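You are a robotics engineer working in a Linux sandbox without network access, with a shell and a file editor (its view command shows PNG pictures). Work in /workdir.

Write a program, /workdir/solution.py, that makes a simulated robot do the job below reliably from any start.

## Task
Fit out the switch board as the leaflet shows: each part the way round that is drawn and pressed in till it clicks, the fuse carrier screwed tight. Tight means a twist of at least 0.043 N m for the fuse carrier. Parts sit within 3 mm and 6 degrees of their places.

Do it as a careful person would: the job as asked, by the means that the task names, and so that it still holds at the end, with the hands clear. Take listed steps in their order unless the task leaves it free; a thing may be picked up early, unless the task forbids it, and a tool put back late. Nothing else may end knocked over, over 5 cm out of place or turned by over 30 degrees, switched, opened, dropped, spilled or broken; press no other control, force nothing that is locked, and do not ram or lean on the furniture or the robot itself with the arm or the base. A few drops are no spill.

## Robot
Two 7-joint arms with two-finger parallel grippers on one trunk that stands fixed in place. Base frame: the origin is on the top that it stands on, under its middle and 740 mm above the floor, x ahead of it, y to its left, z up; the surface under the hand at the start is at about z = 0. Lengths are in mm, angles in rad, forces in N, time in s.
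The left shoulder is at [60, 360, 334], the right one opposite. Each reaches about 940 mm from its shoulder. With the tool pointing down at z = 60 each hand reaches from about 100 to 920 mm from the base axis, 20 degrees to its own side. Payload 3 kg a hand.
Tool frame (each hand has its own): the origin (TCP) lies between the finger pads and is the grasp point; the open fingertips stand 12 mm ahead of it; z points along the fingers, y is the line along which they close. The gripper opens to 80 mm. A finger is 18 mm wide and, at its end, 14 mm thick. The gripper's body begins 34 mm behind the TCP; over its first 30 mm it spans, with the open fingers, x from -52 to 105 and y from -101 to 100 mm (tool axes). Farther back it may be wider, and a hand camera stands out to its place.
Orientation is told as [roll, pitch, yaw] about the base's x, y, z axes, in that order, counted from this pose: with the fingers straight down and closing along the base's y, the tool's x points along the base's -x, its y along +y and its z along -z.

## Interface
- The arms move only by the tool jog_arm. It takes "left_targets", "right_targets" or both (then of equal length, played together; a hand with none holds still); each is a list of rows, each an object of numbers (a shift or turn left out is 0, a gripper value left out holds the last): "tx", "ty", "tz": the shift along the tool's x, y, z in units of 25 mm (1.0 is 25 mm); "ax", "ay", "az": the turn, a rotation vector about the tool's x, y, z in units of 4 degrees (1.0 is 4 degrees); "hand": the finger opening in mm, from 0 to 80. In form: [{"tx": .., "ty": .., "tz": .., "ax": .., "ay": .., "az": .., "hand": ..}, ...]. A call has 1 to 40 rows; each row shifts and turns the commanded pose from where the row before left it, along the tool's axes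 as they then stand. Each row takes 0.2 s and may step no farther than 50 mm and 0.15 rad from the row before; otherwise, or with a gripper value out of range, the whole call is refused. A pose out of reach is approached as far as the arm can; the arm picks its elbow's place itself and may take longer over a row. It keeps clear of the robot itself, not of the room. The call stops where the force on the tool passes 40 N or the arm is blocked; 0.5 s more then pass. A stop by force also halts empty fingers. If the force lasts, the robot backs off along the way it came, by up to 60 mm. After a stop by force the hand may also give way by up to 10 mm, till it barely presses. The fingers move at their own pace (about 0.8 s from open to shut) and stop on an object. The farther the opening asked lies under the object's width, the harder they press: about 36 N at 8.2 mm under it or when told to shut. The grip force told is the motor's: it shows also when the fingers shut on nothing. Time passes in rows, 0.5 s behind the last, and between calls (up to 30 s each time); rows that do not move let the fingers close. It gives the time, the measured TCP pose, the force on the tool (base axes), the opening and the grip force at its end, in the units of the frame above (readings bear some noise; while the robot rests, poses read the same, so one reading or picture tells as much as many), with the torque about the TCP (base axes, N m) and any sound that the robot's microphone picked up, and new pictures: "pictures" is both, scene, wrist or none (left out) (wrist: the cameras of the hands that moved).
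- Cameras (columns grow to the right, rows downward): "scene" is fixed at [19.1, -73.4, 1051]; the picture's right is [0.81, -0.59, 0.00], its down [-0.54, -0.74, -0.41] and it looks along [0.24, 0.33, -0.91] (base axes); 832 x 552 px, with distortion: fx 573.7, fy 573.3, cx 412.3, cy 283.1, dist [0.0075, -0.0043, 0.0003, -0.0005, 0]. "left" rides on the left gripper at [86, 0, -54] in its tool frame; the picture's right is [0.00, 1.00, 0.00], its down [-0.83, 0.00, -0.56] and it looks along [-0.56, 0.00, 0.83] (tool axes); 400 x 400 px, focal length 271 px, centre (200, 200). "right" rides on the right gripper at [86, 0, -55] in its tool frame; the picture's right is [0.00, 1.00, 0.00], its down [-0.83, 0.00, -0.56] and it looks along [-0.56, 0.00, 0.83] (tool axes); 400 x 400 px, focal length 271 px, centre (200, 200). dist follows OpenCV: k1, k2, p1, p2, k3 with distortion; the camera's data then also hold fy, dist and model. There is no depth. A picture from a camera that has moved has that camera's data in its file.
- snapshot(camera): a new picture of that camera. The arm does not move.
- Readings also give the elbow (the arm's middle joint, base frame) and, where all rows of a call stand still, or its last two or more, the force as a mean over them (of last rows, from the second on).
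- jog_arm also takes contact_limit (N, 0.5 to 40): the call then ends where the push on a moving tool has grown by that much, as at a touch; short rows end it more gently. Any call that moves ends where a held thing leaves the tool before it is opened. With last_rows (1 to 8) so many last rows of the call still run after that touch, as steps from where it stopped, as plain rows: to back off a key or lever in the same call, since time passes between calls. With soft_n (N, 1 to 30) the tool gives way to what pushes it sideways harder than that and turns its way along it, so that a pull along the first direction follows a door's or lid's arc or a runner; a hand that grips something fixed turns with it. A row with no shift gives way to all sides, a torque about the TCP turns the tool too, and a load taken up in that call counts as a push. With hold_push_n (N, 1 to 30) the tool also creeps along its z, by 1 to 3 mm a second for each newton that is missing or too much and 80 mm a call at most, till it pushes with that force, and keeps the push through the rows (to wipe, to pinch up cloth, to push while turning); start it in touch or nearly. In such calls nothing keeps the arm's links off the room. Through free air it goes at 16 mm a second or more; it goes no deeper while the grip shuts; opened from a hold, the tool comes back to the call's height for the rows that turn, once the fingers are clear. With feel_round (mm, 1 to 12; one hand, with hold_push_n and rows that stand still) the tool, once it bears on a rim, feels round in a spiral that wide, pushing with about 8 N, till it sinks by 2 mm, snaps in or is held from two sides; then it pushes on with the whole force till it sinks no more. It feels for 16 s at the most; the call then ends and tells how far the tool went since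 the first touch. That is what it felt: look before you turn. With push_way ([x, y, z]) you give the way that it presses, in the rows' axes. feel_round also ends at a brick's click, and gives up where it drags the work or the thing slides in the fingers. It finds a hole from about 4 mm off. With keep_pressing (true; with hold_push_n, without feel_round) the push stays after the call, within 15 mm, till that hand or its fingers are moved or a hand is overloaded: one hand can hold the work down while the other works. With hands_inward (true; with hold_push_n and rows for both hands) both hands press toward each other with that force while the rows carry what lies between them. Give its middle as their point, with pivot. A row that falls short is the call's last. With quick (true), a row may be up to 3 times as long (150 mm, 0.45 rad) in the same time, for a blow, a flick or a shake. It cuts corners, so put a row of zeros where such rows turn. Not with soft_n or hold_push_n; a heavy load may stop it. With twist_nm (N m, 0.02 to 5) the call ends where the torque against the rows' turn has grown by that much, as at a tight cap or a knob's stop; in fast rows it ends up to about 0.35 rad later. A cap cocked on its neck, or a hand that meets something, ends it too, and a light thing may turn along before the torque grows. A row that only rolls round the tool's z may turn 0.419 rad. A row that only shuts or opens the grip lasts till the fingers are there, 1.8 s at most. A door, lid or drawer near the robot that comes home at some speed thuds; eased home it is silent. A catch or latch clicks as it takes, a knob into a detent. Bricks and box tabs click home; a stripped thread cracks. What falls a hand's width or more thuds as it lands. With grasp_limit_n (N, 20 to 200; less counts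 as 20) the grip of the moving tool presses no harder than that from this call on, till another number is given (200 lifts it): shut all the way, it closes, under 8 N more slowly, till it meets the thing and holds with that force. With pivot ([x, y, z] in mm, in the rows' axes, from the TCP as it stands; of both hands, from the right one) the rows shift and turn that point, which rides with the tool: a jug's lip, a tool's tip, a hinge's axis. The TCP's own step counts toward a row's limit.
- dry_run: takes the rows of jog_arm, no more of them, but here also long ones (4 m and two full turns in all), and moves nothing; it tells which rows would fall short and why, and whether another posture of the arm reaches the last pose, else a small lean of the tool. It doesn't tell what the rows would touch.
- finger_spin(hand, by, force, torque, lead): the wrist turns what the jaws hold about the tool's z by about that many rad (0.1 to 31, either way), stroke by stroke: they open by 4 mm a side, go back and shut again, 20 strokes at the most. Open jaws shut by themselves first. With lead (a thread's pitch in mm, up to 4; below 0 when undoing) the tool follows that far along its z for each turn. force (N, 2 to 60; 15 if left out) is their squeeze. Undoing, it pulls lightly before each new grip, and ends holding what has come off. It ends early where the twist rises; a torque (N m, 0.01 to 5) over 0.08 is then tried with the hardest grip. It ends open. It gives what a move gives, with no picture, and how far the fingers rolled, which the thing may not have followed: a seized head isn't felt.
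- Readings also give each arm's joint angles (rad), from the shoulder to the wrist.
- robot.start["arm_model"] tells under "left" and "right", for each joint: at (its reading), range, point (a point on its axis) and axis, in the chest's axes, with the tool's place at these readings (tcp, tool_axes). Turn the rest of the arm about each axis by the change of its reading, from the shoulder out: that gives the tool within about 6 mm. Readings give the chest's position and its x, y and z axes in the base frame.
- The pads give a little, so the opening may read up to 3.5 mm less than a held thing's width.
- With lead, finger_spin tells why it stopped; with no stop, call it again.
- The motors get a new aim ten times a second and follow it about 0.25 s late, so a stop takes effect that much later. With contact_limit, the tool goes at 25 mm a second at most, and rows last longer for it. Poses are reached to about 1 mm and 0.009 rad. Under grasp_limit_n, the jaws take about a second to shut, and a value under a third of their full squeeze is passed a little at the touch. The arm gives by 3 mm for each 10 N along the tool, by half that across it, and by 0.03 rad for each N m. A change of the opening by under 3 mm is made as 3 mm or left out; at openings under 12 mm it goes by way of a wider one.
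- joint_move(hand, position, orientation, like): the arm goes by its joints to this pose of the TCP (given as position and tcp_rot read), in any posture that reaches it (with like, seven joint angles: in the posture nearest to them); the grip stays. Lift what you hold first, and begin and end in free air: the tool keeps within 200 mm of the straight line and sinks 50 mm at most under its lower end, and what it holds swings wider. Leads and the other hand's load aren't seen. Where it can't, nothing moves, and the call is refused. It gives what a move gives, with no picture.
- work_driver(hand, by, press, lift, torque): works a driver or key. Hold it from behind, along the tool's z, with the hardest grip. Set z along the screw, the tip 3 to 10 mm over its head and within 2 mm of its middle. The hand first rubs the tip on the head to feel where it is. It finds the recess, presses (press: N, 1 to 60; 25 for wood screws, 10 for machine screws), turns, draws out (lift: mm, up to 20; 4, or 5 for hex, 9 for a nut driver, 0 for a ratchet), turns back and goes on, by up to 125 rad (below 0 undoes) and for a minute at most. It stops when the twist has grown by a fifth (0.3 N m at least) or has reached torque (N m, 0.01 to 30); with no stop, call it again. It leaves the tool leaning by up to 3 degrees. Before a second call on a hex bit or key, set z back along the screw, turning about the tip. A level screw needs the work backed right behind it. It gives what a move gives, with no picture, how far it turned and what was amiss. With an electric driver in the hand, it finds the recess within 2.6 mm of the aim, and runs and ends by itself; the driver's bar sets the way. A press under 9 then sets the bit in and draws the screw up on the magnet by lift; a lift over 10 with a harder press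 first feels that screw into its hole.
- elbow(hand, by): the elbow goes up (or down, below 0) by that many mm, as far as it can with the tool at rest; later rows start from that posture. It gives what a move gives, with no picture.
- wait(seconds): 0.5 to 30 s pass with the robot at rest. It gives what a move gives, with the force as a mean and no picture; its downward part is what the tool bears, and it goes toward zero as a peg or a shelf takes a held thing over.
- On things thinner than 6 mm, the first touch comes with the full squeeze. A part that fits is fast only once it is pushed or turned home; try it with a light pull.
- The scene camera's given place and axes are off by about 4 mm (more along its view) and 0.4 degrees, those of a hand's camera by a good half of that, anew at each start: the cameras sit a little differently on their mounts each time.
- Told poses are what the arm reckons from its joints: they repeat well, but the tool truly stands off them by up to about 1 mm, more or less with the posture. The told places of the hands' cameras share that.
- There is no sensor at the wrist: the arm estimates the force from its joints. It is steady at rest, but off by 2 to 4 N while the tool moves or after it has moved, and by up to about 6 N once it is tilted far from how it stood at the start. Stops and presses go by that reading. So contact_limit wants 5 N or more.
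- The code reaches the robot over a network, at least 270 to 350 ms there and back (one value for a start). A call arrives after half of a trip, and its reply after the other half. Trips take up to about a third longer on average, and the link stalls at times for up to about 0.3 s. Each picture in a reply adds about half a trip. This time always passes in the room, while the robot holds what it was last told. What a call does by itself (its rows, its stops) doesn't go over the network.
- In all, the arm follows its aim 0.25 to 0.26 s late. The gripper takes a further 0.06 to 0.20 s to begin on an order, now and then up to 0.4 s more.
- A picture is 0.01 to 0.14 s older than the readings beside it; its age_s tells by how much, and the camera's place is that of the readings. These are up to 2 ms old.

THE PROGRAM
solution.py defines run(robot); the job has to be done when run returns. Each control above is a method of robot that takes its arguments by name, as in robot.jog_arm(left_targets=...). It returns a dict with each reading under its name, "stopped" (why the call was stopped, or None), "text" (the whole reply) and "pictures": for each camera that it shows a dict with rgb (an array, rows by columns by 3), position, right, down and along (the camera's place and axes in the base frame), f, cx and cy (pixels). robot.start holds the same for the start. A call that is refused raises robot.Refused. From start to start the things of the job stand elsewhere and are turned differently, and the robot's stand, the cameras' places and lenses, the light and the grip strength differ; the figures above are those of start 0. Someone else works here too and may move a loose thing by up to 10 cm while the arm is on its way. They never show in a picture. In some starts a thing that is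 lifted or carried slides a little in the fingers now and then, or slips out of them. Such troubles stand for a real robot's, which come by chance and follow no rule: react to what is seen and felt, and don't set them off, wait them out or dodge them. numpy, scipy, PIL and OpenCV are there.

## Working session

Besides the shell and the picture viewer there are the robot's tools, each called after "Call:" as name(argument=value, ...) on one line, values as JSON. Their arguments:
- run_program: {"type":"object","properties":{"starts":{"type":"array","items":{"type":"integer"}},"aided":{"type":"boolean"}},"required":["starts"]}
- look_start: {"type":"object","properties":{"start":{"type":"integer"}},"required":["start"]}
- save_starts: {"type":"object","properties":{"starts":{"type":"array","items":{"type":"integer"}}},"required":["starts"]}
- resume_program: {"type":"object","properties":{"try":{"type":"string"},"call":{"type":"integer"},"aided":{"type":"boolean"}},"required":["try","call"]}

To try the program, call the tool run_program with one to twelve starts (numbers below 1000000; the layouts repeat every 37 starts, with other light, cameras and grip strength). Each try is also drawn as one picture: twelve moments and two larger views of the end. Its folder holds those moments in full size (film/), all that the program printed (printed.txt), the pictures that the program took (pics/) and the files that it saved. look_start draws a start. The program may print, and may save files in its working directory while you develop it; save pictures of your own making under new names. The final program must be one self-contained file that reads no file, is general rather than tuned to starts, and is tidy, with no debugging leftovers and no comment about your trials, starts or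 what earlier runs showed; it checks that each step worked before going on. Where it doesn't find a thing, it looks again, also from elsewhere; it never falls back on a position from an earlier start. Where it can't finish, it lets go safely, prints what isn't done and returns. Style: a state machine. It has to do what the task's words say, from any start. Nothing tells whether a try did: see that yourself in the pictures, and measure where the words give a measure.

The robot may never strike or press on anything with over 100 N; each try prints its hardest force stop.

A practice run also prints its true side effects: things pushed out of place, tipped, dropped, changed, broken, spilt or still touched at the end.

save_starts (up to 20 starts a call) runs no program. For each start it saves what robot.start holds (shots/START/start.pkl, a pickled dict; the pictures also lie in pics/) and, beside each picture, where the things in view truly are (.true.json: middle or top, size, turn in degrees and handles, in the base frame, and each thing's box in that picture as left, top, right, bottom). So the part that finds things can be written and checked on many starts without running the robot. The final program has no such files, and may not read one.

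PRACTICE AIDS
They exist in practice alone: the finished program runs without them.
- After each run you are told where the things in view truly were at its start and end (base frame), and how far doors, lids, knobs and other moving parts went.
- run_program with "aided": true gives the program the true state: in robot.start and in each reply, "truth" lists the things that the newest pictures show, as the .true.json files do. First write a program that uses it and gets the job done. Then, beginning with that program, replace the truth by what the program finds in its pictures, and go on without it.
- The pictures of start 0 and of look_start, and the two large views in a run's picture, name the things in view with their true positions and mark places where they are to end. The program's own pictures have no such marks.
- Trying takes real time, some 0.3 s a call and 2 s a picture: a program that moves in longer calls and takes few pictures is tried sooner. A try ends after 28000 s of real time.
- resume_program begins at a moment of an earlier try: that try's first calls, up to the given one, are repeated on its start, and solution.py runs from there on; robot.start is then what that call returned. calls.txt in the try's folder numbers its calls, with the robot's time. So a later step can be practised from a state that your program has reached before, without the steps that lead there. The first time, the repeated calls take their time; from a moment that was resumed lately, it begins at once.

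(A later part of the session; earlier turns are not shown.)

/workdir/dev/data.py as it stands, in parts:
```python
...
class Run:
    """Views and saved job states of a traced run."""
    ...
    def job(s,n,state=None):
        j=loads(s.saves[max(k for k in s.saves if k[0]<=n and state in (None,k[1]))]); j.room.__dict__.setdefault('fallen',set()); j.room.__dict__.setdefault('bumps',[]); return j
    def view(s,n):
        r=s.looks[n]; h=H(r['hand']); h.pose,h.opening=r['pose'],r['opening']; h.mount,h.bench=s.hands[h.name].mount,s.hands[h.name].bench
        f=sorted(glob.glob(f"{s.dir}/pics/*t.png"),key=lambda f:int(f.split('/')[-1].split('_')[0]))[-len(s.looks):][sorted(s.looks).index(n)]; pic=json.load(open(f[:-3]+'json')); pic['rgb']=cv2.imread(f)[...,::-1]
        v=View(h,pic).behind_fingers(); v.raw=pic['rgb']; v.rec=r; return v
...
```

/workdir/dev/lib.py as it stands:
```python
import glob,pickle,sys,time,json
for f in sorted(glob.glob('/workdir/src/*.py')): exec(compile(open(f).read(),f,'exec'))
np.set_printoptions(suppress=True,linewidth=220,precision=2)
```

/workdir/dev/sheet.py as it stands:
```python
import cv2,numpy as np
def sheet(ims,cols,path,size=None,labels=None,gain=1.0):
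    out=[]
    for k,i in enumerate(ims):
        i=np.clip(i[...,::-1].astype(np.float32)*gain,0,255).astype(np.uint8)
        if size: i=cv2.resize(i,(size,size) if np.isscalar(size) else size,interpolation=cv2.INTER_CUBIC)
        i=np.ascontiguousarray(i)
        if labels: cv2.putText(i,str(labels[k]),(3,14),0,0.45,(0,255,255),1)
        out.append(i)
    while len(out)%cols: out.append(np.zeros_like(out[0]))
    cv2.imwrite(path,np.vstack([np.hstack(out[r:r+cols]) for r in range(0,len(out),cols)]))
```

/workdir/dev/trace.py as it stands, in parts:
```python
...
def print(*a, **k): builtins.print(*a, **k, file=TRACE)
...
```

```bash
cd /workdir && cat src/35_motion.py
```

```text
def clearance(centres, radii, obstacles, floor=0.0):
    """The least free space round each set of balls."""
    free = centres[..., 2] - radii - floor
    low, high = centres.reshape(-1, 3).min(0), centres.reshape(-1, 3).max(0)
    for obstacle in obstacles:
        if obstacle.distance((low + high) / 2) < norm(high - low) / 2 + radii.max() + 40:
            free = np.minimum(free, obstacle.distance(centres) - radii)
    return free.min(-1)


def ball_clearance(centres, radii, others, other_radii):
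    squares = ((centres ** 2).sum(-1)[..., None] + (others ** 2).sum(-1)[..., None, :]
               - 2 * centres @ others.swapaxes(-1, -2))
    return (np.sqrt(np.maximum(squares, 0)) - radii[:, None] - other_radii).min((-1, -2))


def placed(poses, balls):
    return balls[:, :3] @ poses[..., :3, :3].swapaxes(-1, -2) + poses[..., None, :3, 3]


# ----------------------------------------------------------------------------
# Moving a hand
# ----------------------------------------------------------------------------

class Setback(Exception):
    """A step did not work; the state machine looks again, round a place if one is given, and plans anew."""

    def __init__(self, message, place=None):
        super().__init__(message)
        self.place = place


class Missing(Setback):
    """A part is nowhere to be seen; the whole bench is searched again."""


TOUCH = 7.0
TWIST, LEAD = 0.06, 1.0
IN_FINGERS = (3, 0.4, 3, 0.01, 0.12, 0.01)


def rows_for(step, stride):
    """The rows of jog_arm that make a straight shift and an even turn."""
    count = min(int(max(norm(step[:3]) / stride, norm(step[3:]) / 0.1)) + 1, 40)
    shifts = Rotation.from_rotvec(-np.outer(np.arange(count), step[3:]) / count).apply(step[:3] / count)
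    return [dict(zip(("tx", "ty", "tz", "ax", "ay", "az"), np.r_[s / 25, step[3:] / count / (4 * DEG)].tolist()))
            for s in shifts]


class Hand:
    """One arm with its gripper and camera."""

    OWN_BALLS = 5

    def __init__(self, name, arm, robot, readings, room):
        self.name, self.arm, self.robot, self.readings, self.room = name, arm, robot, readings, room
        self.side = np.sign(arm.shoulder[1])
        self.partner = None
        self.mount, self.bench = np.eye(4), None
        self.load, self.grip, self.width = None, None, 0.0
        self.sounds, self.snags, self.chance = "", [], np.random.default_rng(0)
        self.parked = self.home(55 * DEG, 330, 450, 0.4) if self.side > 0 else self.home(-12 * DEG, 310, 450)

    def home(self, bearing, radius, height, shoulder=None):
        """An easy posture with the fingers down, if asked with the first joint near a given angle."""
        pose = shift(*self.arm.shoulder[:2], height) @ turn(Z, bearing) @ shift(radius) @ DOWN
        postures = self.arm.postures(pose[None])[0]
        costs = self.arm.strain(postures)
        return postures[np.nanargmin(costs if shoulder is None else costs + 2 * abs(postures[:, 0] - shoulder))]

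    def reading(self, key):
        return np.array(self.readings[f"{self.name}_{key}"], float)

    @property
    def pose(self):
        pose = shift(*self.reading("position"))
        pose[:3, :3] = Rotation.from_euler("xyz", self.reading("tcp_rot")).as_matrix()
        return pose @ DOWN

    @property
    def joints(self):
        return self.reading("joint angles")

    @property
    def opening(self):
        return float(self.reading("gripper_width"))

    def balls(self):
        balls = hand_balls(self.opening)
        return balls if self.load is None else np.vstack([balls, load_balls(self.load.shape, self.grip)])

    def call(self, control, **arguments):
        reply = getattr(self.robot, control)(**arguments)
        self.readings.update(reply)
        self.sounds += str(reply.get("heard", ""))
        return reply

    # Planning

    def body_clearance(self, joints, balls, obstacles, partner_joints):
        """Free space round the arm's links, and between this arm, its own shoulder and the other arm."""
        arm, other, own = self.arm, self.partner.arm, self.OWN_BALLS
        links = arm.balls(joints)
        hand = placed(arm.tool_poses(joints), balls)
        others = np.vstack([other.balls(partner_joints[None])[0],
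                            placed(other.tool_poses(partner_joints[None])[0], ROUGH_HAND)])
        other_radii = np.r_[other.ball_radius, ROUGH_HAND[:, 3]]
        return np.min([clearance(links[:, own:], arm.ball_radius[own:], obstacles),
                       ball_clearance(hand, balls[:, 3], links[:, :own], arm.ball_radius[:own]) - 8,
                       ball_clearance(np.hstack([links, hand]), np.r_[arm.ball_radius, balls[:, 3]],
                                      others, other_radii) - 18], 0)

    def reach(self, paths, balls, ignore=(), wanted=8.0):
        """Cost and first posture for each short path of tool poses; inf where it can't be done."""
        paths, obstacles = np.asarray(paths), self.room.obstacles(ignore)
        costs, postures = np.full(len(paths), np.inf), np.zeros((len(paths), 7))
        if not len(paths):
            return costs, postures
        free = clearance(placed(paths, balls), balls[:, 3], obstacles, floor=-wanted).min(1)
        free[(placed(paths, balls)[..., 2] - balls[:, 3]).min((1, 2)) < 0] = -1
        chosen = np.flatnonzero(free > 0)
        if not len(chosen):
            return costs, postures
        every = self.arm.postures(paths[chosen, 0])
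        strain = self.arm.strain(every) + sum(3.0 * (abs(every - snag).max(-1) < 0.35) for snag in self.snags)
        family = (3 * np.arange(4)[:, None] + np.sign(np.round(self.arm.SWINGS / 0.7))).ravel()
        best = np.array([np.where(family == f, strain, np.inf).argmin(1) for f in np.unique(family)]).T
        row, column = np.nonzero(np.isfinite(np.take_along_axis(strain, best, 1)))
        path, first, cost = chosen[row], every[row, best[row, column]], strain[row, best[row, column]]
        joints = first
        for k in range(paths.shape[1]):
            if k and len(path):
                joints = self.arm.follow(joints, paths[path, k])
                cost = np.maximum(cost, self.arm.strain(joints))
            path, first, joints, cost = (a[np.isfinite(cost)] for a in (path, first, joints, cost))
            if len(path) and k in (0, paths.shape[1] - 1):
                spare = self.body_clearance(joints, balls, obstacles, self.partner.parked)
                cost = cost + np.where(spare > 0, np.maximum(0, 1 - spare / 25) / 2, np.inf)
        cost = cost + 2 * np.maximum(0, 1 - free[path] / wanted) + 0.08 * abs(first - self.joints).max(1)
        for bump in self.room.bumps:
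            near = inv(bump) @ paths[path, -1]
            cost += 2.0 * (norm(near[:, :3, 3]) < 15) * (abs(near[:, 1, 1]) > 0.9) * (near[:, 2, 2] > 0.93)
        for i in np.argsort(-cost):
            costs[path[i]], postures[path[i]] = cost[i], first[i]
        return costs, postures

    def headroom(self, joints):
        """For rows of joint angles: the tool's places, the free space round the arm and the hand's height."""
        poses, balls = self.arm.tool_poses(joints), self.balls()
        obstacles = self.room.obstacles() + [Obstacle(sheet.pose, sheet.half, 15) for sheet in self.room.leaflets]
        centres = placed(poses, balls)
        free = np.minimum(clearance(centres, balls[:, 3], obstacles),
                          self.body_clearance(joints, balls, obstacles, self.partner.joints))
        return poses[:, :3, 3], free, (centres[..., 2] - balls[:, 3]).min(1)

    def leg_is_free(self, start, end):
        """Whether a straight move in joint space keeps clear, high and near the straight line."""
        share = np.linspace(0, 1, int(abs(end - start).max() / 0.06) + 3)[:, None]
        places, free, lowest = self.headroom(start + (end - start) * share)
        covered = share[:, 0] * abs(end - start).max()
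        needed = np.minimum(min(free[0], 8.0) - 3 + 40 * covered, min(free[-1], 8.0) - 3 + 40 * covered[::-1])
        line = places[0] + (places[-1] - places[0]) * share
        return ((free >= np.minimum(needed, 24)).all() and lowest.min() > min(lowest[0], lowest[-1], 75) - 8
                and norm(places - line).max() < 150 and places[:, 2].min() > min(places[0, 2], places[-1, 2]) - 35)

    def waypoints(self, joints):
        """Postures above, behind and outside this one, by which a way may lead."""
        pose = self.arm.tool_poses(joints[None])[0]
        outward = pose[:3, 3] - self.arm.shoulder
        bearing = np.arctan2(outward[1], outward[0])
        level = shift(*(np.clip(norm(outward[:2]), 380, 480) * unit(outward[:2]) - outward[:2]))
        poses = np.array([raised(pose, 70), raised(pose @ shift(z=-90), 70), raised(level @ pose, 60),
                          raised(level @ pose, 190)])
        every = self.arm.postures(poses)
        cost = self.arm.strain(every) + np.nan_to_num(norm(every - joints))
        points = [q[c.argmin()] for q, c in zip(every, cost) if np.isfinite(c.min())]
        wrist = np.clip(joints[6], self.arm.low[6] + 0.2, self.arm.high[6] - 0.2)
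        homes = [np.r_[self.home(bearing, 400, height)[:6], wrist] for height in (220, 340)]
        return points + homes + [self.between(points[-1], homes[-1])] * bool(points)

    def between(self, start, end):
        """The posture midway between two, with the tool brought midway between their poses."""
        poses, middle = self.arm.tool_poses(np.array([start, end])), (start + end) / 2
        joints = self.arm.follow(middle[None], moved(poses[0], twist(*poses) / 2)[None])
        return joints[0] if np.isfinite(self.arm.strain(joints)[0]) else middle

    def in_the_open(self, joints):
        places, free, lowest = self.headroom(joints)
        pointing_down = self.arm.tool_poses(joints)[:, 2, 2] < -0.4
        return (free > 22) & (lowest > 72) & (abs(places[:, 0] - 300) < 240) & (places[:, 2] < 560) & pointing_down

    def explore(self, start, goal, stops):
        """The postures of a way that is found by growing a tree from either end; none if the trees don't meet."""
        trees = [[[start]], [[goal]]]
        for attempt in range(900):
            own, other = trees[attempt % 2], trees[1 - attempt % 2]
            aim = self.chance.choice([*stops, *[other[-1][-1]] * 4]) + self.chance.normal(0, 0.4, 7)
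            trail = min(own, key=lambda trail: norm(trail[-1] - aim))
            steps = unit(unit(aim - trail[-1]) + self.chance.normal(0, 0.25, (12, 7))) * 0.55
            joints = np.clip(trail[-1] + steps, self.arm.low + 0.07, self.arm.high - 0.07)
            joints = joints[self.in_the_open(joints)]
            if len(joints) and self.leg_is_free(trail[-1], joints[0]):
                own.append(trail + [joints[0]])
                link = min(other, key=lambda trail: norm(trail[-1] - joints[0]))
                if self.leg_is_free(joints[0], link[-1]):
                    return own[-1][1:] + link[1:]
        return []

    def shortest_way(self, nodes):
        """The postures that lead from the first node to the second, or None."""
        trails, done = [(0.0, [0])], set()
        while trails:
            trails.sort(key=lambda trail: -trail[0] - abs(nodes[trail[1][-1]] - nodes[1]).max())
            length, trail = trails.pop()
            last = trail[-1]
            if last in done or (last and not self.leg_is_free(nodes[trail[-2]], nodes[last])):
                continue
            if last == 1:
                return [nodes[i] for i in trail[1:]]
            done.add(last)
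            trails += [(length + 0.4 + abs(node - nodes[last]).max(), trail + [i])
                       for i, node in enumerate(nodes) if i not in done]
        return None

    def route(self, goal):
        start = self.joints
        if self.leg_is_free(start, goal):
            return [goal]
        stops = np.array([self.between(start, goal), self.home(0, 400, 380),
                          *self.waypoints(start), *self.waypoints(goal)])
        stops = list(stops[self.in_the_open(stops)])
        way = (self.shortest_way([start, goal, *stops])
               or self.shortest_way([start, goal, *self.explore(start, goal, stops)]))
        if not way:
            raise Setback(f"the {self.name} arm has no free way")
        return way

    # Moving

    def travel(self, goal, pose=None):
        """Goes through free air to a posture, whose tool pose may be given exactly."""
        self.snags.append(goal)
        for joints in self.route(goal):
            self.swing(joints, pose if joints is goal else None)
        self.snags.pop()

    def swing(self, joints, pose=None, halvings=4):
        """One straight leg in joint space, in shorter pieces if the robot refuses it whole."""
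        aim = self.arm.tool_poses(joints[None])[0] if pose is None else pose
        angles = Rotation.from_matrix((aim @ DOWN)[:3, :3]).as_euler("xyz")
        try:
            reply = self.call("joint_move", hand=self.name, position=aim[:3, 3].tolist(), orientation=angles.tolist(),
                              like=joints.tolist())
        except self.robot.Refused as refusal:
            if not halvings:
                self.relax()
                raise Setback(f"the {self.name} arm refused a move: {refusal}")
            self.swing((self.joints + joints) / 2, None, halvings - 1)
            return self.swing(joints, pose, halvings - 1)
        self.check_load()
        if reply["stopped"]:
            raise Setback(f"the {self.name} arm was stopped: {reply['stopped']}", self.pose[:3, 3])

    def relax(self):
        """Brings the joints away from their ends."""
        joints = np.clip(self.joints, self.arm.low + 0.08, self.arm.high - 0.08)
        if abs(joints - self.joints).max() > 0.05:
            self.slide(self.arm.tool_poses(joints[None])[0], contact_limit=TOUCH)

    def park(self):
        if abs(self.parked - self.joints).max() > 0.2:
            self.travel(self.parked)

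    def jog(self, rows, **options):
        return self.call("jog_arm", **{f"{self.name}_targets": rows}, **options)

    def slide(self, goal, stride=15.0, **options):
        """A short straight move; tells whether it got there."""
        self.jog(rows_for(twist(self.pose, goal), stride), **options)
        return gap(self.pose, goal) < 3.5

    def feel_to(self, goal, stride):
        """Moves till the hand is there or has been stopped twice by a touch; tells whether it got there."""
        return any(self.slide(goal, stride, contact_limit=TOUCH) for _ in range(2))

    def ease(self, goal, toward):
        """A short straight move that must touch nothing."""
        arrived = self.feel_to(goal, 5.0)
        self.check_load()
        if not arrived:
            self.room.bumps.append(goal)
            raise Setback(f"the {self.name} hand touched something on its way to {toward}", goal[:3, 3])

    def settle(self, goal):
        """Takes up what a move has left over."""
        for _ in range(2):
            if gap(self.pose, goal) > 0.7:
                self.slide(goal)

    def lower(self, most):
        """Sinks till the load stands on something."""
        self.slide(raised(self.pose, -most), max(1.5, most / 30), contact_limit=5)

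    def upright(self, point):
        """The pose at a point with the fingers straight down, turned as they are now."""
        closing = unit(self.pose[:3, 1] * (1, 1, 0))
        return frame(np.cross(closing, -Z), closing, -Z, point)

    def withdraw(self, distance):
        self.slide(self.pose @ shift(z=-distance))

    def press(self, limit, steps=16):
        """Pushes along the fingers, step by step, till something snaps in or the limit is reached, and eases off."""
        aim, force = self.pose, np.zeros(3)
        for _ in range(steps):
            if self.snapped or -force[2] > limit or norm(force) > 34:
                break
            step = np.r_[np.clip(0.1 * force[:2], -0.6, 0.6), 3.0 if -force[2] < 15 else 1.5, 0, 0, 0]
            stopped = self.jog(rows_for(step, 5.0))["stopped"]
            aim, force = self.pose if stopped else moved(aim, step), self.reading("force") @ self.pose[:3, :3]
        self.jog(rows_for(twist(aim, self.pose), 5.0))

    def spin(self, angle):
        """Screws what lies between the fingers; tells how far it went and whether the twist rose to its measure."""
        reply = self.call("finger_spin", hand=self.name, by=angle, force=15.0, torque=TWIST,
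                          lead=float(np.sign(angle)) * LEAD)
        return abs(reply["fingers rolled"]), "twist" in str(reply["stopped"])

    @property
    def snapped(self):
        return "snap" in self.sounds or "click" in self.sounds

    def set_fingers(self, opening, **options):
        if abs(opening - self.opening) > 1:
            self.jog([{"hand": float(opening)}], **options)

    # Holding

    def close_on(self, thing, width, slack=4.0):
        """Shuts the fingers and takes the thing as the load if they stop at its width."""
        if self.jog([{"hand": 0.0}])["stopped"] or not -slack < self.opening - width < 2.5:
            found = self.opening
            self.room.bumps.append(self.pose)
            self.set_fingers(min(max(found, width) + 10, OPEN))
            raise Setback(f"the fingers met {found:.0f} mm where the {thing.kind} has {width:.0f}", thing.middle)
        self.load, self.grip, self.width = thing, inv(self.pose) @ thing.pose, self.opening
        span = apply(self.grip, thing.shape.corners)[:, 1]
        self.grip[1, 3] -= (span.min() + span.max()) / 2 * (thing.kind not in ("back box", "board"))

    def check_load(self):
        if self.load is not None and self.opening < self.width - 8:
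            thing, self.load = self.load, None
            self.room.fallen.add(thing.kind)
            raise Setback(f"the {thing.kind} slipped out of the fingers", self.pose[:3, 3])

    def let_go(self, spare=10.0):
        self.set_fingers(min(self.opening + spare, OPEN))
        thing, self.load = self.load, None
        thing.pose = self.pose @ self.grip
        return thing

    # Looking

    def look(self):
        return View(self, self.robot.snapshot(camera=self.name)["pictures"][self.name]).behind_fingers()

    def measure_grip(self, view):
        """Finds how the load has shifted in the fingers and, if its face is in sight, which way round it is."""
        load = self.load

        def fitted(x, z, tilt):
            guess = view.tool @ shift(x, 0, z) @ turn(Y, tilt * DEG) @ self.grip
            return fit(load.shape, guess, [view], IN_FINGERS, view.tool, backdrop=None)

        pose, support = fitted(0, 0, 0)
        if support < 0.55 or norm(twist(view.tool @ self.grip, pose)[3:]) > 5 * DEG:
            slips = itertools.product((0, -4, 4), (0, -5, 5, 10), (0, -8, 8, -17, 17))
            pose, support = max((fitted(*slip) for slip in slips),
                                key=lambda result: result[1] - 0.3 * norm(twist(result[0], pose)[3:]))
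        if support < 0.35:
            return False
        load.pose = pose
        if self.grip[2, 2] < -0.7:
            self.room.read_face(load, view)
        self.grip = inv(view.tool) @ load.pose
        return True

    def behind_load(self, view):
        if self.load is None:
            return view
        return view.behind(*[apply(view.tool @ self.grip, points) for points, _ in self.load.shape.solids])
```

```bash
cd /workdir && awk -F'#' '{print}' runs/053_start168/trace.txt | sed -n 75,140p | cut -c1-260; sed -n 205,240p runs/053_start168/calls.txt | cut -c1-260
```

```text
   #162 grip [0.74] [-0.36 -1.16  0.97] [-0.55 -0.97  1.13]
   #164 jog_arm stopped in row 5 (right hand): the force on the tool changed by as much as was asked; the  {} F [-0.6, 0.0, 0.5] w 33.9
   way 0.8 white switch [ 452. -141.   11.] left HAND_OVER tilt 0 w 40.0 cpu 0.2
#166 376s FETCH white switch
   #171 follow white switch True [ 0.68 -0.87  0.68  0.67] [-0.58 -0.9  -0.05] 1.5 [('white switch', [1.0, 0.5, 0.0], 121.0, 86)]
   #173 follow white switch True [ 0.71 -0.7   0.71  0.73] [-0.2   0.44 -0.37] 0.5 [('white switch', [1.1, 0.1, 0.4], 121.0, 86)]
#176 396s HAND_OVER white switch
   #178 grip [0.73] [-0.1  -0.05  0.99] [-0.09  3.07  0.06]
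   #188 grip [0.79 0.79 0.17] [-0.47  0.09  0.21] [-0.07  0.1   0.19]
   fits [ 0.73  0.86  0.75  0.79 -0.91  0.06  0.17]
#188 417s INSERT white switch
   #192 grip [0.61 0.61 0.08] [ 0.3   0.04 -0.31] [0.17 0.19 0.04]
   #192 follow board True [0.82] [ 0.2   0.12 -0.24] 0.1 [('wooden back box', [0.4, 0.3, -10.9], -90.0, 0), ('grid plate', [0.4, 0.3, 14.1], -90.0, 0)]
   #194 grip [0.71 0.71 0.08] [ 0.16  0.18 -0.23] [0.08 0.47 0.04]
   #194 follow board True [0.78] [0.02 0.01 0.  ] 0.0 [('wooden back box', [0.4, 0.3, -10.9], -90.0, 0), ('grid plate', [0.4, 0.3, 14.1], -90.0, 0)]
   #196 jog_arm stopped in row 6 (right hand): the force on the tool changed by as much as was asked; the  {} F [-0.7, -0.8, 1.0] w 45.1
   entered [ 0.06  0.16 11.56  0.01 -0.   -0.  ]
   #205 jog_arm None {'heard': 'snap'} F [-0.1, -0.9, 21.3] w 45.1
   pressed [-0.22 -0.34  2.26  0.   -0.   -0.  ] snap
#208 453s VERIFY white switch
   #209 follow board True [0.79] [ 1.28  0.22 -0.09] 0.1 [('wooden back box', [0.1, 0.1, -10.8], -90.0, 0), ('grid plate', [0.1, 0.1, 14.2], -90.0, 0)]
   seen 0.59 [-0.34  0.32  1.37  0.   -0.   -0.  ] True
   way 4.5 white switch [499.  45.  11.] left SET_DOWN tilt 0 w 48.0 cpu 2.0
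#209 453s FETCH white switch
   #214 follow white switch True [ 0.65 -0.75  0.5   0.65] [ 0.57 -1.27 -0.48] 0.2 [('white switch', [-0.2, 0.8, 0.1], -53.0, 86)]
   #216 follow white switch True [ 0.46 -0.7   0.4   0.47] [-0.42 -0.24 -0.24] 0.1 [('white switch', [0.2, 1.1, 0.3], -53.0, 86)]
#219 477s SET_DOWN white switch
   #221 grip [0.11 0.17 0.03] [0. 0. 0.] [-0. -0.  0.]
   #222 jog_arm stopped in row 15 (left hand): the force on the tool changed by as much as was asked; the  {} F [-1.0, 1.5, 1.3] w 31.9
   #223 jog_arm stopped in row 3 (left hand): the force on the tool changed by as much as was asked; the c {} F [-0.6, 0.5, 0.2] w 31.9
SET_DOWN: something lies where the white switch was to go
#223 487s RECOVER white switch
#224 488s LOOK_AROUND white switch
   things board 358,129; fan regulator 603,-173; socket 370,-68; fuse stand 262,384; pilot lamp 267,-62; fuse holder 69,62; red switch 216,66; charging port 266,-199; knob 183,387; fuse carrier 491,191 clutter 11
#231 507s SET_DOWN white switch
   #234 grip [0.12 0.2  0.02] [0. 0. 0.] [-0. -0.  0.]
   #235 jog_arm stopped in row 16 (left hand): the force on the tool changed by as much as was asked; the  {} F [-0.7, 2.1, 1.1] w 31.9
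   #236 jog_arm stopped in row 2 (left hand): the force on the tool changed by as much as was asked; the c {} F [-0.7, 1.2, 1.2] w 31.9
SET_DOWN: something lies where the white switch was to go
#236 523s RECOVER white switch
#237 525s LOOK_AROUND white switch
   things board 358,129; fan regulator 602,-175; socket 370,-68; fuse stand 262,384; pilot lamp 267,-62; fuse holder 69,62; red switch 216,66; charging port 266,-199; knob 183,387; fuse carrier 491,191 clutter 11
#244 545s SET_DOWN white switch
   #247 grip [0.11 0.2  0.04] [0. 0. 0.] [-0. -0.  0.]
   #248 jog_arm stopped in row 16 (left hand): the force on the tool changed by as much as was asked; the  {} F [0.5, 1.2, 1.3] w 31.9
   #249 jog_arm stopped in row 3 (left hand): the force on the tool changed by as much as was asked; the c {} F [0.2, 0.7, -0.5] w 31.9
SET_DOWN: something lies where the white switch was to go
#249 560s RECOVER white switch
#250 562s LOOK_AROUND white switch
   things board 358,129; fan regulator 602,-175; socket 370,-68; fuse stand 262,384; pilot lamp 267,-62; fuse holder 69,62; red switch 216,66; charging port 266,-199; knob 183,387; fuse carrier 491,191 clutter 11
#258 578s SET_DOWN white switch
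   #260 grip [0.13 0.22 0.06] [0. 0. 0.] [-0. -0.  0.]
   #261 jog_arm stopped in row 17 (left hand): the force on the tool changed by as much as was asked; the  {} F [-0.1, 0.2, 0.3] w 31.9
   #262 jog_arm stopped in row 2 (left hand): the force on the tool changed by as much as was asked; the c {} F [-0.7, 0.7, 0.6] w 31.9
SET_DOWN: something lies where the white switch was to go
#262 592s RECOVER white switch
#263 594s LOOK_AROUND white switch
   things board 358,129; fan regulator 602,-175; socket 370,-68; fuse stand 262,384; pilot lamp 267,-62; fuse holder 69,62; red switch 216,66; charging port 266,-199; knob 183,387; fuse carrier 491,191 clutter 11
#270 612s SET_DOWN white switch
   #272 grip [0.1  0.17 0.04] [0. 0. 0.] [-0. -0.  0.]
   #273 jog_arm stopped in row 16 (left hand): the force on the tool changed by as much as was asked; the  {} F [0.3, 1.9, 1.1] w 30.8
   #274 jog_arm stopped in row 3 (left hand): the force on the tool changed by as much as was asked; the c {} F [0.2, 1.3, 0.0] w 30.8
SET_DOWN: something lies where the white switch was to go
#274 626s RECOVER white switch
#275 628s LOOK_AROUND white switch
   things board 358,129; fan regulator 602,-175; socket 370,-68; fuse stand 262,384; pilot lamp 267,-62; fuse holder 69,62; red switch 216,66; charging port 266,-199; knob 183,387; fuse carrier 491,191 clutter 11
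205 445.9 s jog_arm
206 448.2 s jog_arm
207 450.7 s jog_arm
208 452.6 s jog_arm
209 453.0 s snapshot
210 459.3 s joint_move
211 462.7 s joint_move
212 465.2 s joint_move
213 467.6 s joint_move
214 468.0 s snapshot
215 471.1 s jog_arm
216 471.5 s snapshot
217 473.6 s jog_arm
218 475.1 s jog_arm
219 477.0 s jog_arm
220 479.3 s joint_move
221 479.7 s snapshot
222 485.2 s jog_arm
223 486.7 s jog_arm
224 488.4 s jog_arm
225 493.1 s joint_move
226 493.4 s snapshot
227 498.3 s joint_move
228 498.7 s snapshot
229 505.8 s joint_move
230 507.1 s joint_move
231 507.5 s snapshot
232 514.5 s joint_move
233 516.1 s joint_move
234 516.5 s snapshot
235 521.8 s jog_arm
236 523.2 s jog_arm
237 524.9 s jog_arm
238 529.0 s joint_move
239 529.5 s snapshot
240 534.7 s joint_move
```

```bash
cd /workdir && ls runs/053_start168/pics | head -100 | tr '\n' ' '; cat dev/data.py; cat dev/trace.py
```

```text
000_left.json 000_left.png 000_right.json 000_right.png 000_scene.json 000_scene.png 006_right.json 006_right.png 008_right.json 008_right.png 012_right.json 012_right.png 014_right.json 014_right.png 018_left.json 018_left.png 021_left.json 021_left.png 023_left.json 023_left.png 026_left.json 026_left.png 030_left.json 030_left.png 032_left.json 032_left.png 036_left.json 036_left.png 044_right.json 044_right.png 047_right.json 047_right.png 054_left.json 054_left.png 058_right.json 058_right.png 060_right.json 060_right.png 065_right.json 065_right.png 067_right.json 067_right.png 073_right.json 073_right.png 076_right.json 076_right.png 088_right.json 088_right.png 094_left.json 094_left.png 097_left.json 097_left.png 104_left.json 104_left.png 107_right.json 107_right.png 109_right.json 109_right.png 115_right.json 115_right.png 121_right.json 121_right.png 123_right.json 123_right.png 135_right.json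 135_right.png 142_left.json 142_left.png 145_left.json 145_left.png 150_left.json 150_left.png 154_right.json 154_right.png 156_right.json 156_right.png 161_right.json 161_right.png 166_right.json 166_right.png 168_right.json 168_right.png 180_right.json 180_right.png 183_right.json 183_right.png 186_right.json 186_right.png 193_right.json 193_right.png 203_left.json 203_left.png 205_left.json 205_left.png 211_left.json 211_left.png 214_right.json 214_right.png 216_right.json 216_right.png import pickle,sys; sys.path.insert(0,'dev')
from sheet import *
exec(open('dev/lib.py').read())
exec(open('dev/trace.py').read().split('import builtins')[0])
NM={'socket module':'socket','regulator knob':'knob','wooden back box':'back box'}
def true_pose(t):
    n=NM.get(t['name'],t['name']); sh=SHAPES[n]
    return n,shift(*t['centre'])@turn(Z,t['yaw']*DEG)@turn(Y,-t['tilt']*DEG)@shift(*-sh.middle)
def truths(r): return [true_pose(t) for t in r['truth'] if NM.get(t['name'],t['name']) in SHAPES]
np.set_printoptions(precision=2,suppress=True,linewidth=220)
Thing.askew=False; Job.place=None; Job.looked=False
class H:
    def __init__(s,name): s.name=name; s.mount=np.eye(4); s.bench=np.array([4.4,.25,-.28])
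class Run:
    """Views and saved job states of a traced run."""
    def __init__(s,name):
        s.dir=glob.glob(f'runs/{name}*')[0]; looks,s.saves=pickle.load(open(s.dir+'/log.pkl','rb')); s.looks={r['n']:r for r in looks}
        last=s.job(max(s.saves)[0]); s.hands={h.name:h for h in last.hands}
    def job(s,n,state=None):
        j=loads(s.saves[max(k for k in s.saves if k[0]<=n and state in (None,k[1]))]); j.room.__dict__.setdefault('fallen',set()); j.room.__dict__.setdefault('bumps',[]); return j
    def view(s,n):
        r=s.looks[n]; h=H(r['hand']); h.pose,h.opening=r['pose'],r['opening']; h.mount,h.bench=s.hands[h.name].mount,s.hands[h.name].bench
        f=sorted(glob.glob(f"{s.dir}/pics/*t.png"),key=lambda f:int(f.split('/')[-1].split('_')[0]))[-len(s.looks):][sorted(s.looks).index(n)]; pic=json.load(open(f[:-3]+'json')); pic['rgb']=cv2.imread(f)[...,::-1]
        v=View(h,pic).behind_fingers(); v.raw=pic['rgb']; v.rec=r; return v
def overlay(sh,T,v,size=320,reach=2,backdrop='table',pad=10):
    P,d,w,_=find_edges(sh,T,v,reach,backdrop); px=v.project(P); a=np.clip(v.project(apply(T,sh.corners)),0,400)
    m=(a.min(0)+a.max(0))/2; s=size/(np.ptp(a,axis=0).max()+pad); A=np.array([[s,0,size/2-m[0]*s],[0,s,size/2-m[1]*s]])
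    im=cv2.warpAffine(np.uint8(255*(np.clip(v.image,0,255)/255)**.7),A,(size,size),flags=cv2.INTER_CUBIC)
    for q,dd,ww in zip(px@A[:,:2].T+A[:,2],d,w): cv2.circle(im,tuple(int(round(a)) for a in q),1,(0,255,255) if abs(dd)<.8 and ww>.1 else (255,0,255),-1)
    return im


# ---- development tracing ----
import pickle, io, base64, zlib, time, traceback
np.set_printoptions(suppress=True, linewidth=200, precision=2)
G = globals()
class _P(pickle.Pickler):
    def persistent_id(s, o):
        if isinstance(o, _R): return 'robot'
        if isinstance(o, State): return 'state ' + o.name
        if isinstance(o, type) and G.get(o.__name__) is o: return 'cls ' + o.__name__
        if isinstance(o, Shape):
            for k, v in SHAPES.items():
                if v is o: return 'shape ' + k
        if isinstance(o, View) or isinstance(o, dict) and 'rgb' in o: return 'none'
class _U(pickle.Unpickler):
    robot = None
    def persistent_load(s, p):
        a, _, b = p.partition(' ')
        return {'robot': lambda: s.robot, 'state': lambda: State[b], 'cls': lambda: G[b], 'shape': lambda: SHAPES[b], 'none': lambda: None}[a]()
def dumps(o):
    f = io.BytesIO(); _P(f).dump(o); return zlib.compress(f.getvalue())
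def loads(b, robot=None):
    u = _U(io.BytesIO(zlib.decompress(b))); u.robot = robot; return u.load()
class _R:
    def __init__(s, robot): s.r, s.n, s.start, s.Refused, s.truth, s.state, s.looks, s.saves, s.clock = robot, 0, robot.start, robot.Refused, None, '', [], {}, 0
    def __getattr__(s, name):
        def call(**kw):
            r = getattr(s.r, name)(**kw)
            s.n += 1
            s.truth = r.get('truth'); s.clock = r.get('clock', s.clock)
            if name == 'joint_move' and abs(np.array(r[kw['hand'] + '_joint angles']) - kw['like']).max() > 0.25: print('   #%d POSTURE' % s.n, np.array(kw['like']), r[kw['hand'] + '_joint angles'])
            if name != 'snapshot':
                odd = {k: v for k, v in r.items() if 'joints allow' not in k and not k.startswith('stopped') and k not in ('text', 'stops so far', 'head pan, tilt', 'pictures', 'truth', 'clock', 'stopped') and not k.startswith(('left_', 'right_', 'chest', 'stopped in'))}
                if odd or r.get('stopped') or 'hold_push_n' in kw or name not in ('jog_arm', 'joint_move'):
                    h = kw.get('hand') or ('left' if 'left_targets' in kw else 'right')
                    print('   #%d' % s.n, name, str(r.get('stopped'))[:90], odd, 'F', r.get(h + '_force'), 'w', r.get(h + '_gripper_width'))
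            return r
        return call
import builtins
TRACE = io.StringIO()
def print(*a, **k): builtins.print(*a, **k, file=TRACE)
def true_near(robot, p):
    T = [t for t in robot.truth or [] if norm(np.array(t['centre']) - p) < 25]
    return [(t['name'], (np.array(t['centre']) - p).round(1).tolist(), t['yaw'], t.get('tilt')) for t in T]
def install(job, R):
    look, follow, grip = Hand.look, Thing.follow, Hand.measure_grip
    def _look(h):
        v = look(h)
        R.looks.append(dict(n=R.n, hand=h.name, state=R.state, pose=h.pose, opening=h.opening, mount=h.mount, bench=h.bench, truth=R.truth,
                            load=h.load and h.load.kind, grip=h.grip, step=job.room.steps and job.room.steps[0].kind, done=job.room.done))
        return v
    def _follow(t, views, *a, **k):
        p = t.pose; n0 = len(FITS); ok = follow(t, views, *a, **k); d = twist(p, t.pose)
        if R.state in ('FETCH', 'INSERT', 'VERIFY', 'PRESS') or not ok: print('   #%d follow' % R.n, t.kind, ok, np.array(FITS[n0:]), (t.pose - p)[:3, 3], '%.1f' % (norm(d[3:]) / DEG), true_near(R, t.middle) if VERBOSE else '')
        return ok
    def _grip(h, *a, **k):
        p = h.grip; n0 = len(FITS); r = grip(h, *a, **k); d = twist(np.eye(4), h.grip @ inv(p))
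        print('   #%d grip' % R.n, np.array(FITS[n0:] if len(FITS) - n0 < 4 else [FITS[n0], max(FITS[n0:]), FITS[-1]]), (h.grip - p)[:3, 3], d[3:] / DEG)
        return r
    f0, t0 = G['fit'], G['tell_apart']
    def _fit(*a, **k):
        r = f0(*a, **k); FITS.append(r[1]); return r
    def _tell(*a, **k):
        r = t0(*a, **k); FITS.append(-max(x[1] for x in r.values())); return r
    b0, m0, press, enter = G['best_fit'], G['face_match'], Hand.press, Job.enter
    def _best(*a, **k):
        r = b0(*a, **k)
        if R.state == 'VERIFY' and a[3] is IN_SEAT: print('   seen %.2f' % r[1], twist(a[4], r[0]), job.caught)
        return r
    def _face(*a):
        r = m0(*a); FITS.append(-r); return r
    def _press(h, limit, **k):
        press(h, limit, **k)
        if R.state == 'INSERT': print('   nudged' if limit < 15 else '   pressed', twist(h.pose, job.aim(0)), h.sounds)
        else: print('   pressed again', h.pose[2, 3], h.sounds)
    def _enter(j, hand, step):
        try: enter(j, hand, step)
        finally:
            if hand.load: print('   entered', twist(hand.pose, j.aim(0)))
    G['fit'], G['tell_apart'], G['best_fit'], G['face_match'], Hand.press, Job.enter = _fit, _tell, _best, _face, _press, _enter
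    Hand.look, Thing.follow, Hand.measure_grip = _look, _follow, _grip
    for st in State:
        if st is State.END: continue
        def wrap(fn, st=st):
            def go(self):
                R.state = st.name; R.saves[R.n, st.name] = dumps(self); c = time.process_time(); n0 = len(FITS)
                if st is not State.CHOOSE: print('#%d %.0fs %s %s' % (R.n, R.clock, st.name, self.step.kind if self.room.steps else ''))
                if STOP and (st.name, self.room.done) == STOP: return State.END
                try: out = fn(self)
                except Setback: raise
                except Exception: print('CRASH', traceback.format_exc()[-700:]); raise
                if st is State.CHOOSE and out is State.FETCH:
                    w = self.way; print('   way %.1f' % w.cost, w.thing.kind, w.thing.middle.round(), w.hand.name, w.purpose.name, 'tilt %.0f' % (np.arccos(min(1, -(w.thing.pose @ inv(w.grip))[2, 2])) / DEG), 'w', w.width, 'cpu %.1f' % (time.process_time() - c))
                if st is State.HAND_OVER: print('   fits', np.array(FITS[n0:]))
                if st in (State.SURVEY, State.LOOK_AROUND):
                    print('   things', '; '.join('%s%s %d,%d%s' % (t.kind, '!' if t.sure else '', *t.middle[:2], ' ASKEW z%.0f' % t.middle[2] if t.askew else '') for t in self.room.things), 'clutter', len(self.room.clutter))
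                return out
            return go
        setattr(Job, st.name.lower(), wrap(getattr(Job, st.name.lower())))
FITS, VERBOSE = [], True
def Job_fresh(job, R): return [Hand(h.name, h.arm, R, h.readings, job.room).parked for h in job.hands]
def run(robot):
    R = _R(robot)
    if RESUME:
        R.n, first, blob = RESUME
        job = loads(base64.b64decode(blob), R); job.hands[0].readings.update(robot.start)
        for h, f in zip(job.hands, Job_fresh(job, R)): h.parked = f
    else:
        job, first = Job(R), 'RISE'
    install(job, R)
    if first != 'RISE': Job.rise = lambda self: State[first]
    try:
        HOOK(job, R) if HOOK else job.work()
    except Exception:
        traceback.print_exc(); print(traceback.format_exc()[-900:])
    finally:
        R.saves[R.n, 'LAST'] = dumps(job)
        pickle.dump((R.looks, R.saves), open('log.pkl', 'wb'))
        print('END #%d %.0fs fitted %d cpu %.0f' % (R.n, R.clock, job.room.done, time.process_time()))
        open('trace.txt', 'w').write(TRACE.getvalue()); builtins.print(TRACE.getvalue().splitlines()[-1])
```

```bash
cd /workdir && cat > dev/t_a.py <<'EOF'
exec(open('dev/data.py').read())
r=Run('053_start168')
ims=[]
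for n in (214,216,221,234,272):
    v=r.view(n); ims.append(v.raw)
    print(n,v.rec['pose'][:3,3],v.rec['opening'],[ (t['name'],t['centre'],t['yaw'],t.get('tilt')) for t in v.rec['truth'] if t['name']=='white switch'])
j=r.job(219,'SET_DOWN'); h=j.holder; print(h.grip, h.width, h.opening)
j=r.job(209,'FETCH'); print(j.way.grip, j.way.width, j.way.thing.pose)
cv2.imwrite('/tmp/a.png',np.hstack(ims)[...,::-1])
EOF
python3 dev/t_a.py
```

```text
214 [497.5  45.   87.4] 61.4 [('white switch', [396.0, 142.0, 55.0], -90.0, 0), ('white switch', [396.0, 166.0, 55.0], -89.0, 1), ('white switch', [499.0, 45.0, 11.0], -53.0, 86), ('white switch', [396.0, 189.0, 55.0], -90.0, 0)]
216 [497.6  44.5  40.5] 61.4 [('white switch', [396.0, 142.0, 55.0], -90.0, 0), ('white switch', [396.0, 166.0, 55.0], -89.0, 1), ('white switch', [499.0, 45.0, 11.0], -53.0, 86), ('white switch', [396.0, 189.0, 55.0], -90.0, 0)]
221 [ 448.4 -149.9   87.7] 32.1 [('white switch', [396.0, 142.0, 55.0], -90.0, 0), ('white switch', [396.0, 166.0, 55.0], -89.0, 1), ('white switch', [455.0, -149.0, 70.0], 173.0, 89), ('white switch', [396.0, 189.0, 55.0], -90.0, 0)]
234 [ 470.4 -200.5   87.9] 31.9 [('white switch', [396.0, 142.0, 55.0], -90.0, 0), ('white switch', [396.0, 166.0, 55.0], -89.0, 1), ('white switch', [467.0, -196.0, 70.0], -64.0, 89), ('white switch', [396.0, 189.0, 55.0], -90.0, 0)]
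272 [ 450.7 -139.4   87. ] 30.8 [('white switch', [396.0, 142.0, 55.0], -90.0, 0), ('white switch', [396.0, 166.0, 55.0], -89.0, 1), ('white switch', [444.0, -145.0, 68.0], 149.0, 87), ('white switch', [396.0, 189.0, 55.0], -90.0, 0)]
[[-0.02 -0.97  0.25  0.04]
 [-0.07  0.25  0.96  3.57]
 [-1.    0.   -0.07  6.34]
 [ 0.    0.    0.    1.  ]] 32.6 32.6
[[-0.02 -0.97  0.26 -0.15]
 [-0.07  0.26  0.96  3.56]
 [-1.   -0.   -0.07  5.94]
 [ 0.    0.    0.    1.  ]] 48.0 [[  0.04   0.8   -0.6  496.22]
 [ -0.06   0.6    0.8   48.63]
 [  1.     0.     0.07  11.7 ]
 [  0.     0.     0.     1.  ]]
```

View /tmp/a.png

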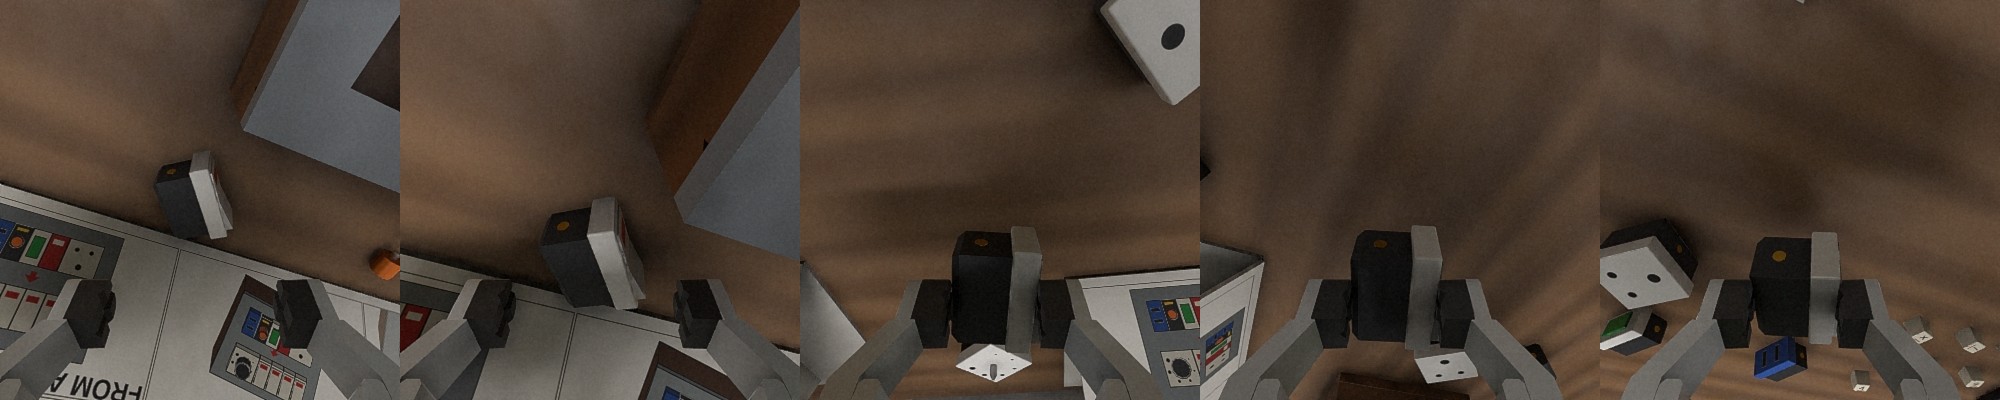

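```bash
cd /workdir && cat src/00_head.py | sed -n 1,76p; cat dev/ed.py; sed -n 1,70p src/10_parts.py
```

```text
"""Fits out the modular switch board with two arms, as its leaflet shows.

Lengths are in mm, angles in rad, poses are 4 x 4 matrices in the base frame.
"""
import collections
import copy
import enum
import itertools

import cv2
import numpy as np
from scipy.ndimage import gaussian_filter
from scipy.optimize import linear_sum_assignment
from scipy.spatial import ConvexHull
from scipy.spatial.transform import Rotation

# ----------------------------------------------------------------------------
# Geometry
# ----------------------------------------------------------------------------

X, Y, Z = np.eye(3)
DEG = np.pi / 180


def shift(x=0.0, y=0.0, z=0.0):
    pose = np.eye(4)
    pose[:3, 3] = x, y, z
    return pose


def turn(axis, angle=1.0):
    pose = np.eye(4)
    pose[:3, :3] = Rotation.from_rotvec(np.multiply(axis, angle)).as_matrix()
    return pose


def frame(x, y, z, origin=(0, 0, 0)):
    pose = np.eye(4)
    pose[:3] = np.column_stack([x, y, z, origin])
    pose[:3, :3] = Rotation.from_matrix(pose[:3, :3]).as_matrix()
    return pose


inv = np.linalg.inv


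def apply(pose, points):
    return np.asarray(points, float) @ pose[:3, :3].T + pose[:3, 3]


def norm(vectors):
    return np.linalg.norm(vectors, axis=-1)


def unit(vectors):
    return vectors / np.maximum(norm(vectors), 1e-9)[..., None]


def twist(start, end):
    """Shift and rotation vector from one pose to another, in the first one's axes."""
    step = inv(start) @ end
    return np.r_[step[:3, 3], Rotation.from_matrix(step[:3, :3]).as_rotvec()]


def moved(pose, step):
    return pose @ shift(*step[:3]) @ turn(step[3:])


def raised(pose, height):
    return shift(z=height) @ pose


def gap(a, b):
    return norm(a[:3, 3] - b[:3, 3])


def sub(path, old, new, count=1):
    path='/workdir/src/'+[f for f in __import__('os').listdir('/workdir/src') if f.startswith(path)][0] if '/' not in path else path
    s=open(path).read(); assert old in s,(path,old); open(path,'w').write(s.replace(old,new,count))
def cut(path, start, end, new):
    """replace from start (inclusive) to end (exclusive)"""
    path='/workdir/src/'+[f for f in __import__('os').listdir('/workdir/src') if f.startswith(path)][0]
    s=open(path).read(); i=s.index(start); j=s.index(end,i+1) if end else len(s); open(path,'w').write(s[:i]+new+s[j:])
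# ----------------------------------------------------------------------------
# Shapes of the parts. A part's z points out of the board, its y the way of the
# plate's arrow. The origin lies in the face on which the part comes to rest.
# ----------------------------------------------------------------------------

def prism(outline, z0, z1):
    return np.array([(x, y, z) for z in (z0, z1) for x, y in outline], float)


def block(width, length, z0, z1, x=0.0, y=0.0):
    corners = itertools.product((x - width / 2, x + width / 2), (y - length / 2, y + length / 2))
    return prism(list(corners), z0, z1)


def disc(diameter, z0, z1, x=0.0, y=0.0, sides=16):
    angles = np.arange(sides) * 2 * np.pi / sides
    return prism(np.c_[x + diameter / 2 * np.cos(angles), y + diameter / 2 * np.sin(angles)], z0, z1)


class Shape:
    """A union of coloured convex solids, with points sampled along its edges."""

    def __init__(self, solids, spacing=2.0):
        self.solids = solids
        self.colours = np.array([colour for _, colour in solids] + ["table"])
        self.corners = np.vstack([points for points, _ in solids])
        self.low, self.high = self.corners.min(0), self.corners.max(0)
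        self.middle = (self.low + self.high) / 2
        hulls = [ConvexHull(points) for points, _ in solids]
        large = [(solid, hull.volume) for solid, hull in zip(solids, hulls) if hull.volume > 2500]
        self.bulk = np.array([point for (points, _), _ in large for point in points])
        self.telltales = {paint: 0.12 * volume ** (2 / 3) for (_, paint), volume in large}
        planes = [np.unique(hull.equations.round(5) + 0.0, axis=0) for hull in hulls]
        self.first = np.cumsum([0] + [len(p) for p in planes[:-1]])
        self.planes = np.vstack(planes)
        self.owner = np.repeat(np.arange(len(solids)), [len(p) for p in planes])
        self.edges = self.sample_edges(hulls, spacing)

    def sample_edges(self, hulls, spacing):
        """Rows of point, tangent and the two faces' normals; seams are left out."""
        rows, covered = [], 0.5
        for hull in hulls:
            for i, j in np.ndindex(hull.neighbors.shape):
                n1, n2 = hull.equations[[i, hull.neighbors[i, j]], :3]
                a, b = hull.points[np.delete(hull.simplices[i], j)]
                if i < hull.neighbors[i, j] and n1 @ n2 < 0.9999 and norm(b - a) > 0.3:
                    count, covered = divmod(covered + norm(b - a) / spacing, 1)
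                    rows += [np.r_[a + (b - a) * (k + 0.5) / count, unit(b - a), n1, n2] for k in range(int(count))]
        rows = np.array(rows).reshape(-1, 4, 3)
        point, _, n1, n2 = rows.transpose(1, 0, 2)
        own = self.colour_at(point - 0.02 * (n1 + n2))
        beside = [self.colour_at(point + 0.02 * way) for way in (n1 - n2, n2 - n1)]
        return rows[(beside[0] != own) & (beside[1] != own)]

    def colour_at(self, points):
        depth = np.maximum.reduceat(points @ self.planes[:, :3].T + self.planes[:, 3], self.first, axis=1)
        return self.colours[np.where(depth.min(1) < 0, depth.argmin(1), -1)]

    def cast(self, eye, rays):
        """How many ray lengths from the eye each ray meets the shape, and the colour and normal there."""
        rate = rays @ self.planes[:, :3].T
        rate[abs(rate) < 1e-9] = 1e-9
        reach = -(self.planes[:, :3] @ eye + self.planes[:, 3]) / rate
        entries = np.where(rate < 0, reach, 0)
        enter = np.maximum.reduceat(entries, self.first, axis=1)
        leave = np.minimum.reduceat(np.where(rate > 0, reach, np.inf), self.first, axis=1)
        enter[enter >= leave] = np.inf
        nearest, solid = enter.min(1), enter.argmin(1)
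        face = np.where(self.owner == solid[:, None], entries, -1).argmax(1)
        return nearest, self.colours[np.where(np.isfinite(nearest), solid, -1)], self.planes[face, :3]
```

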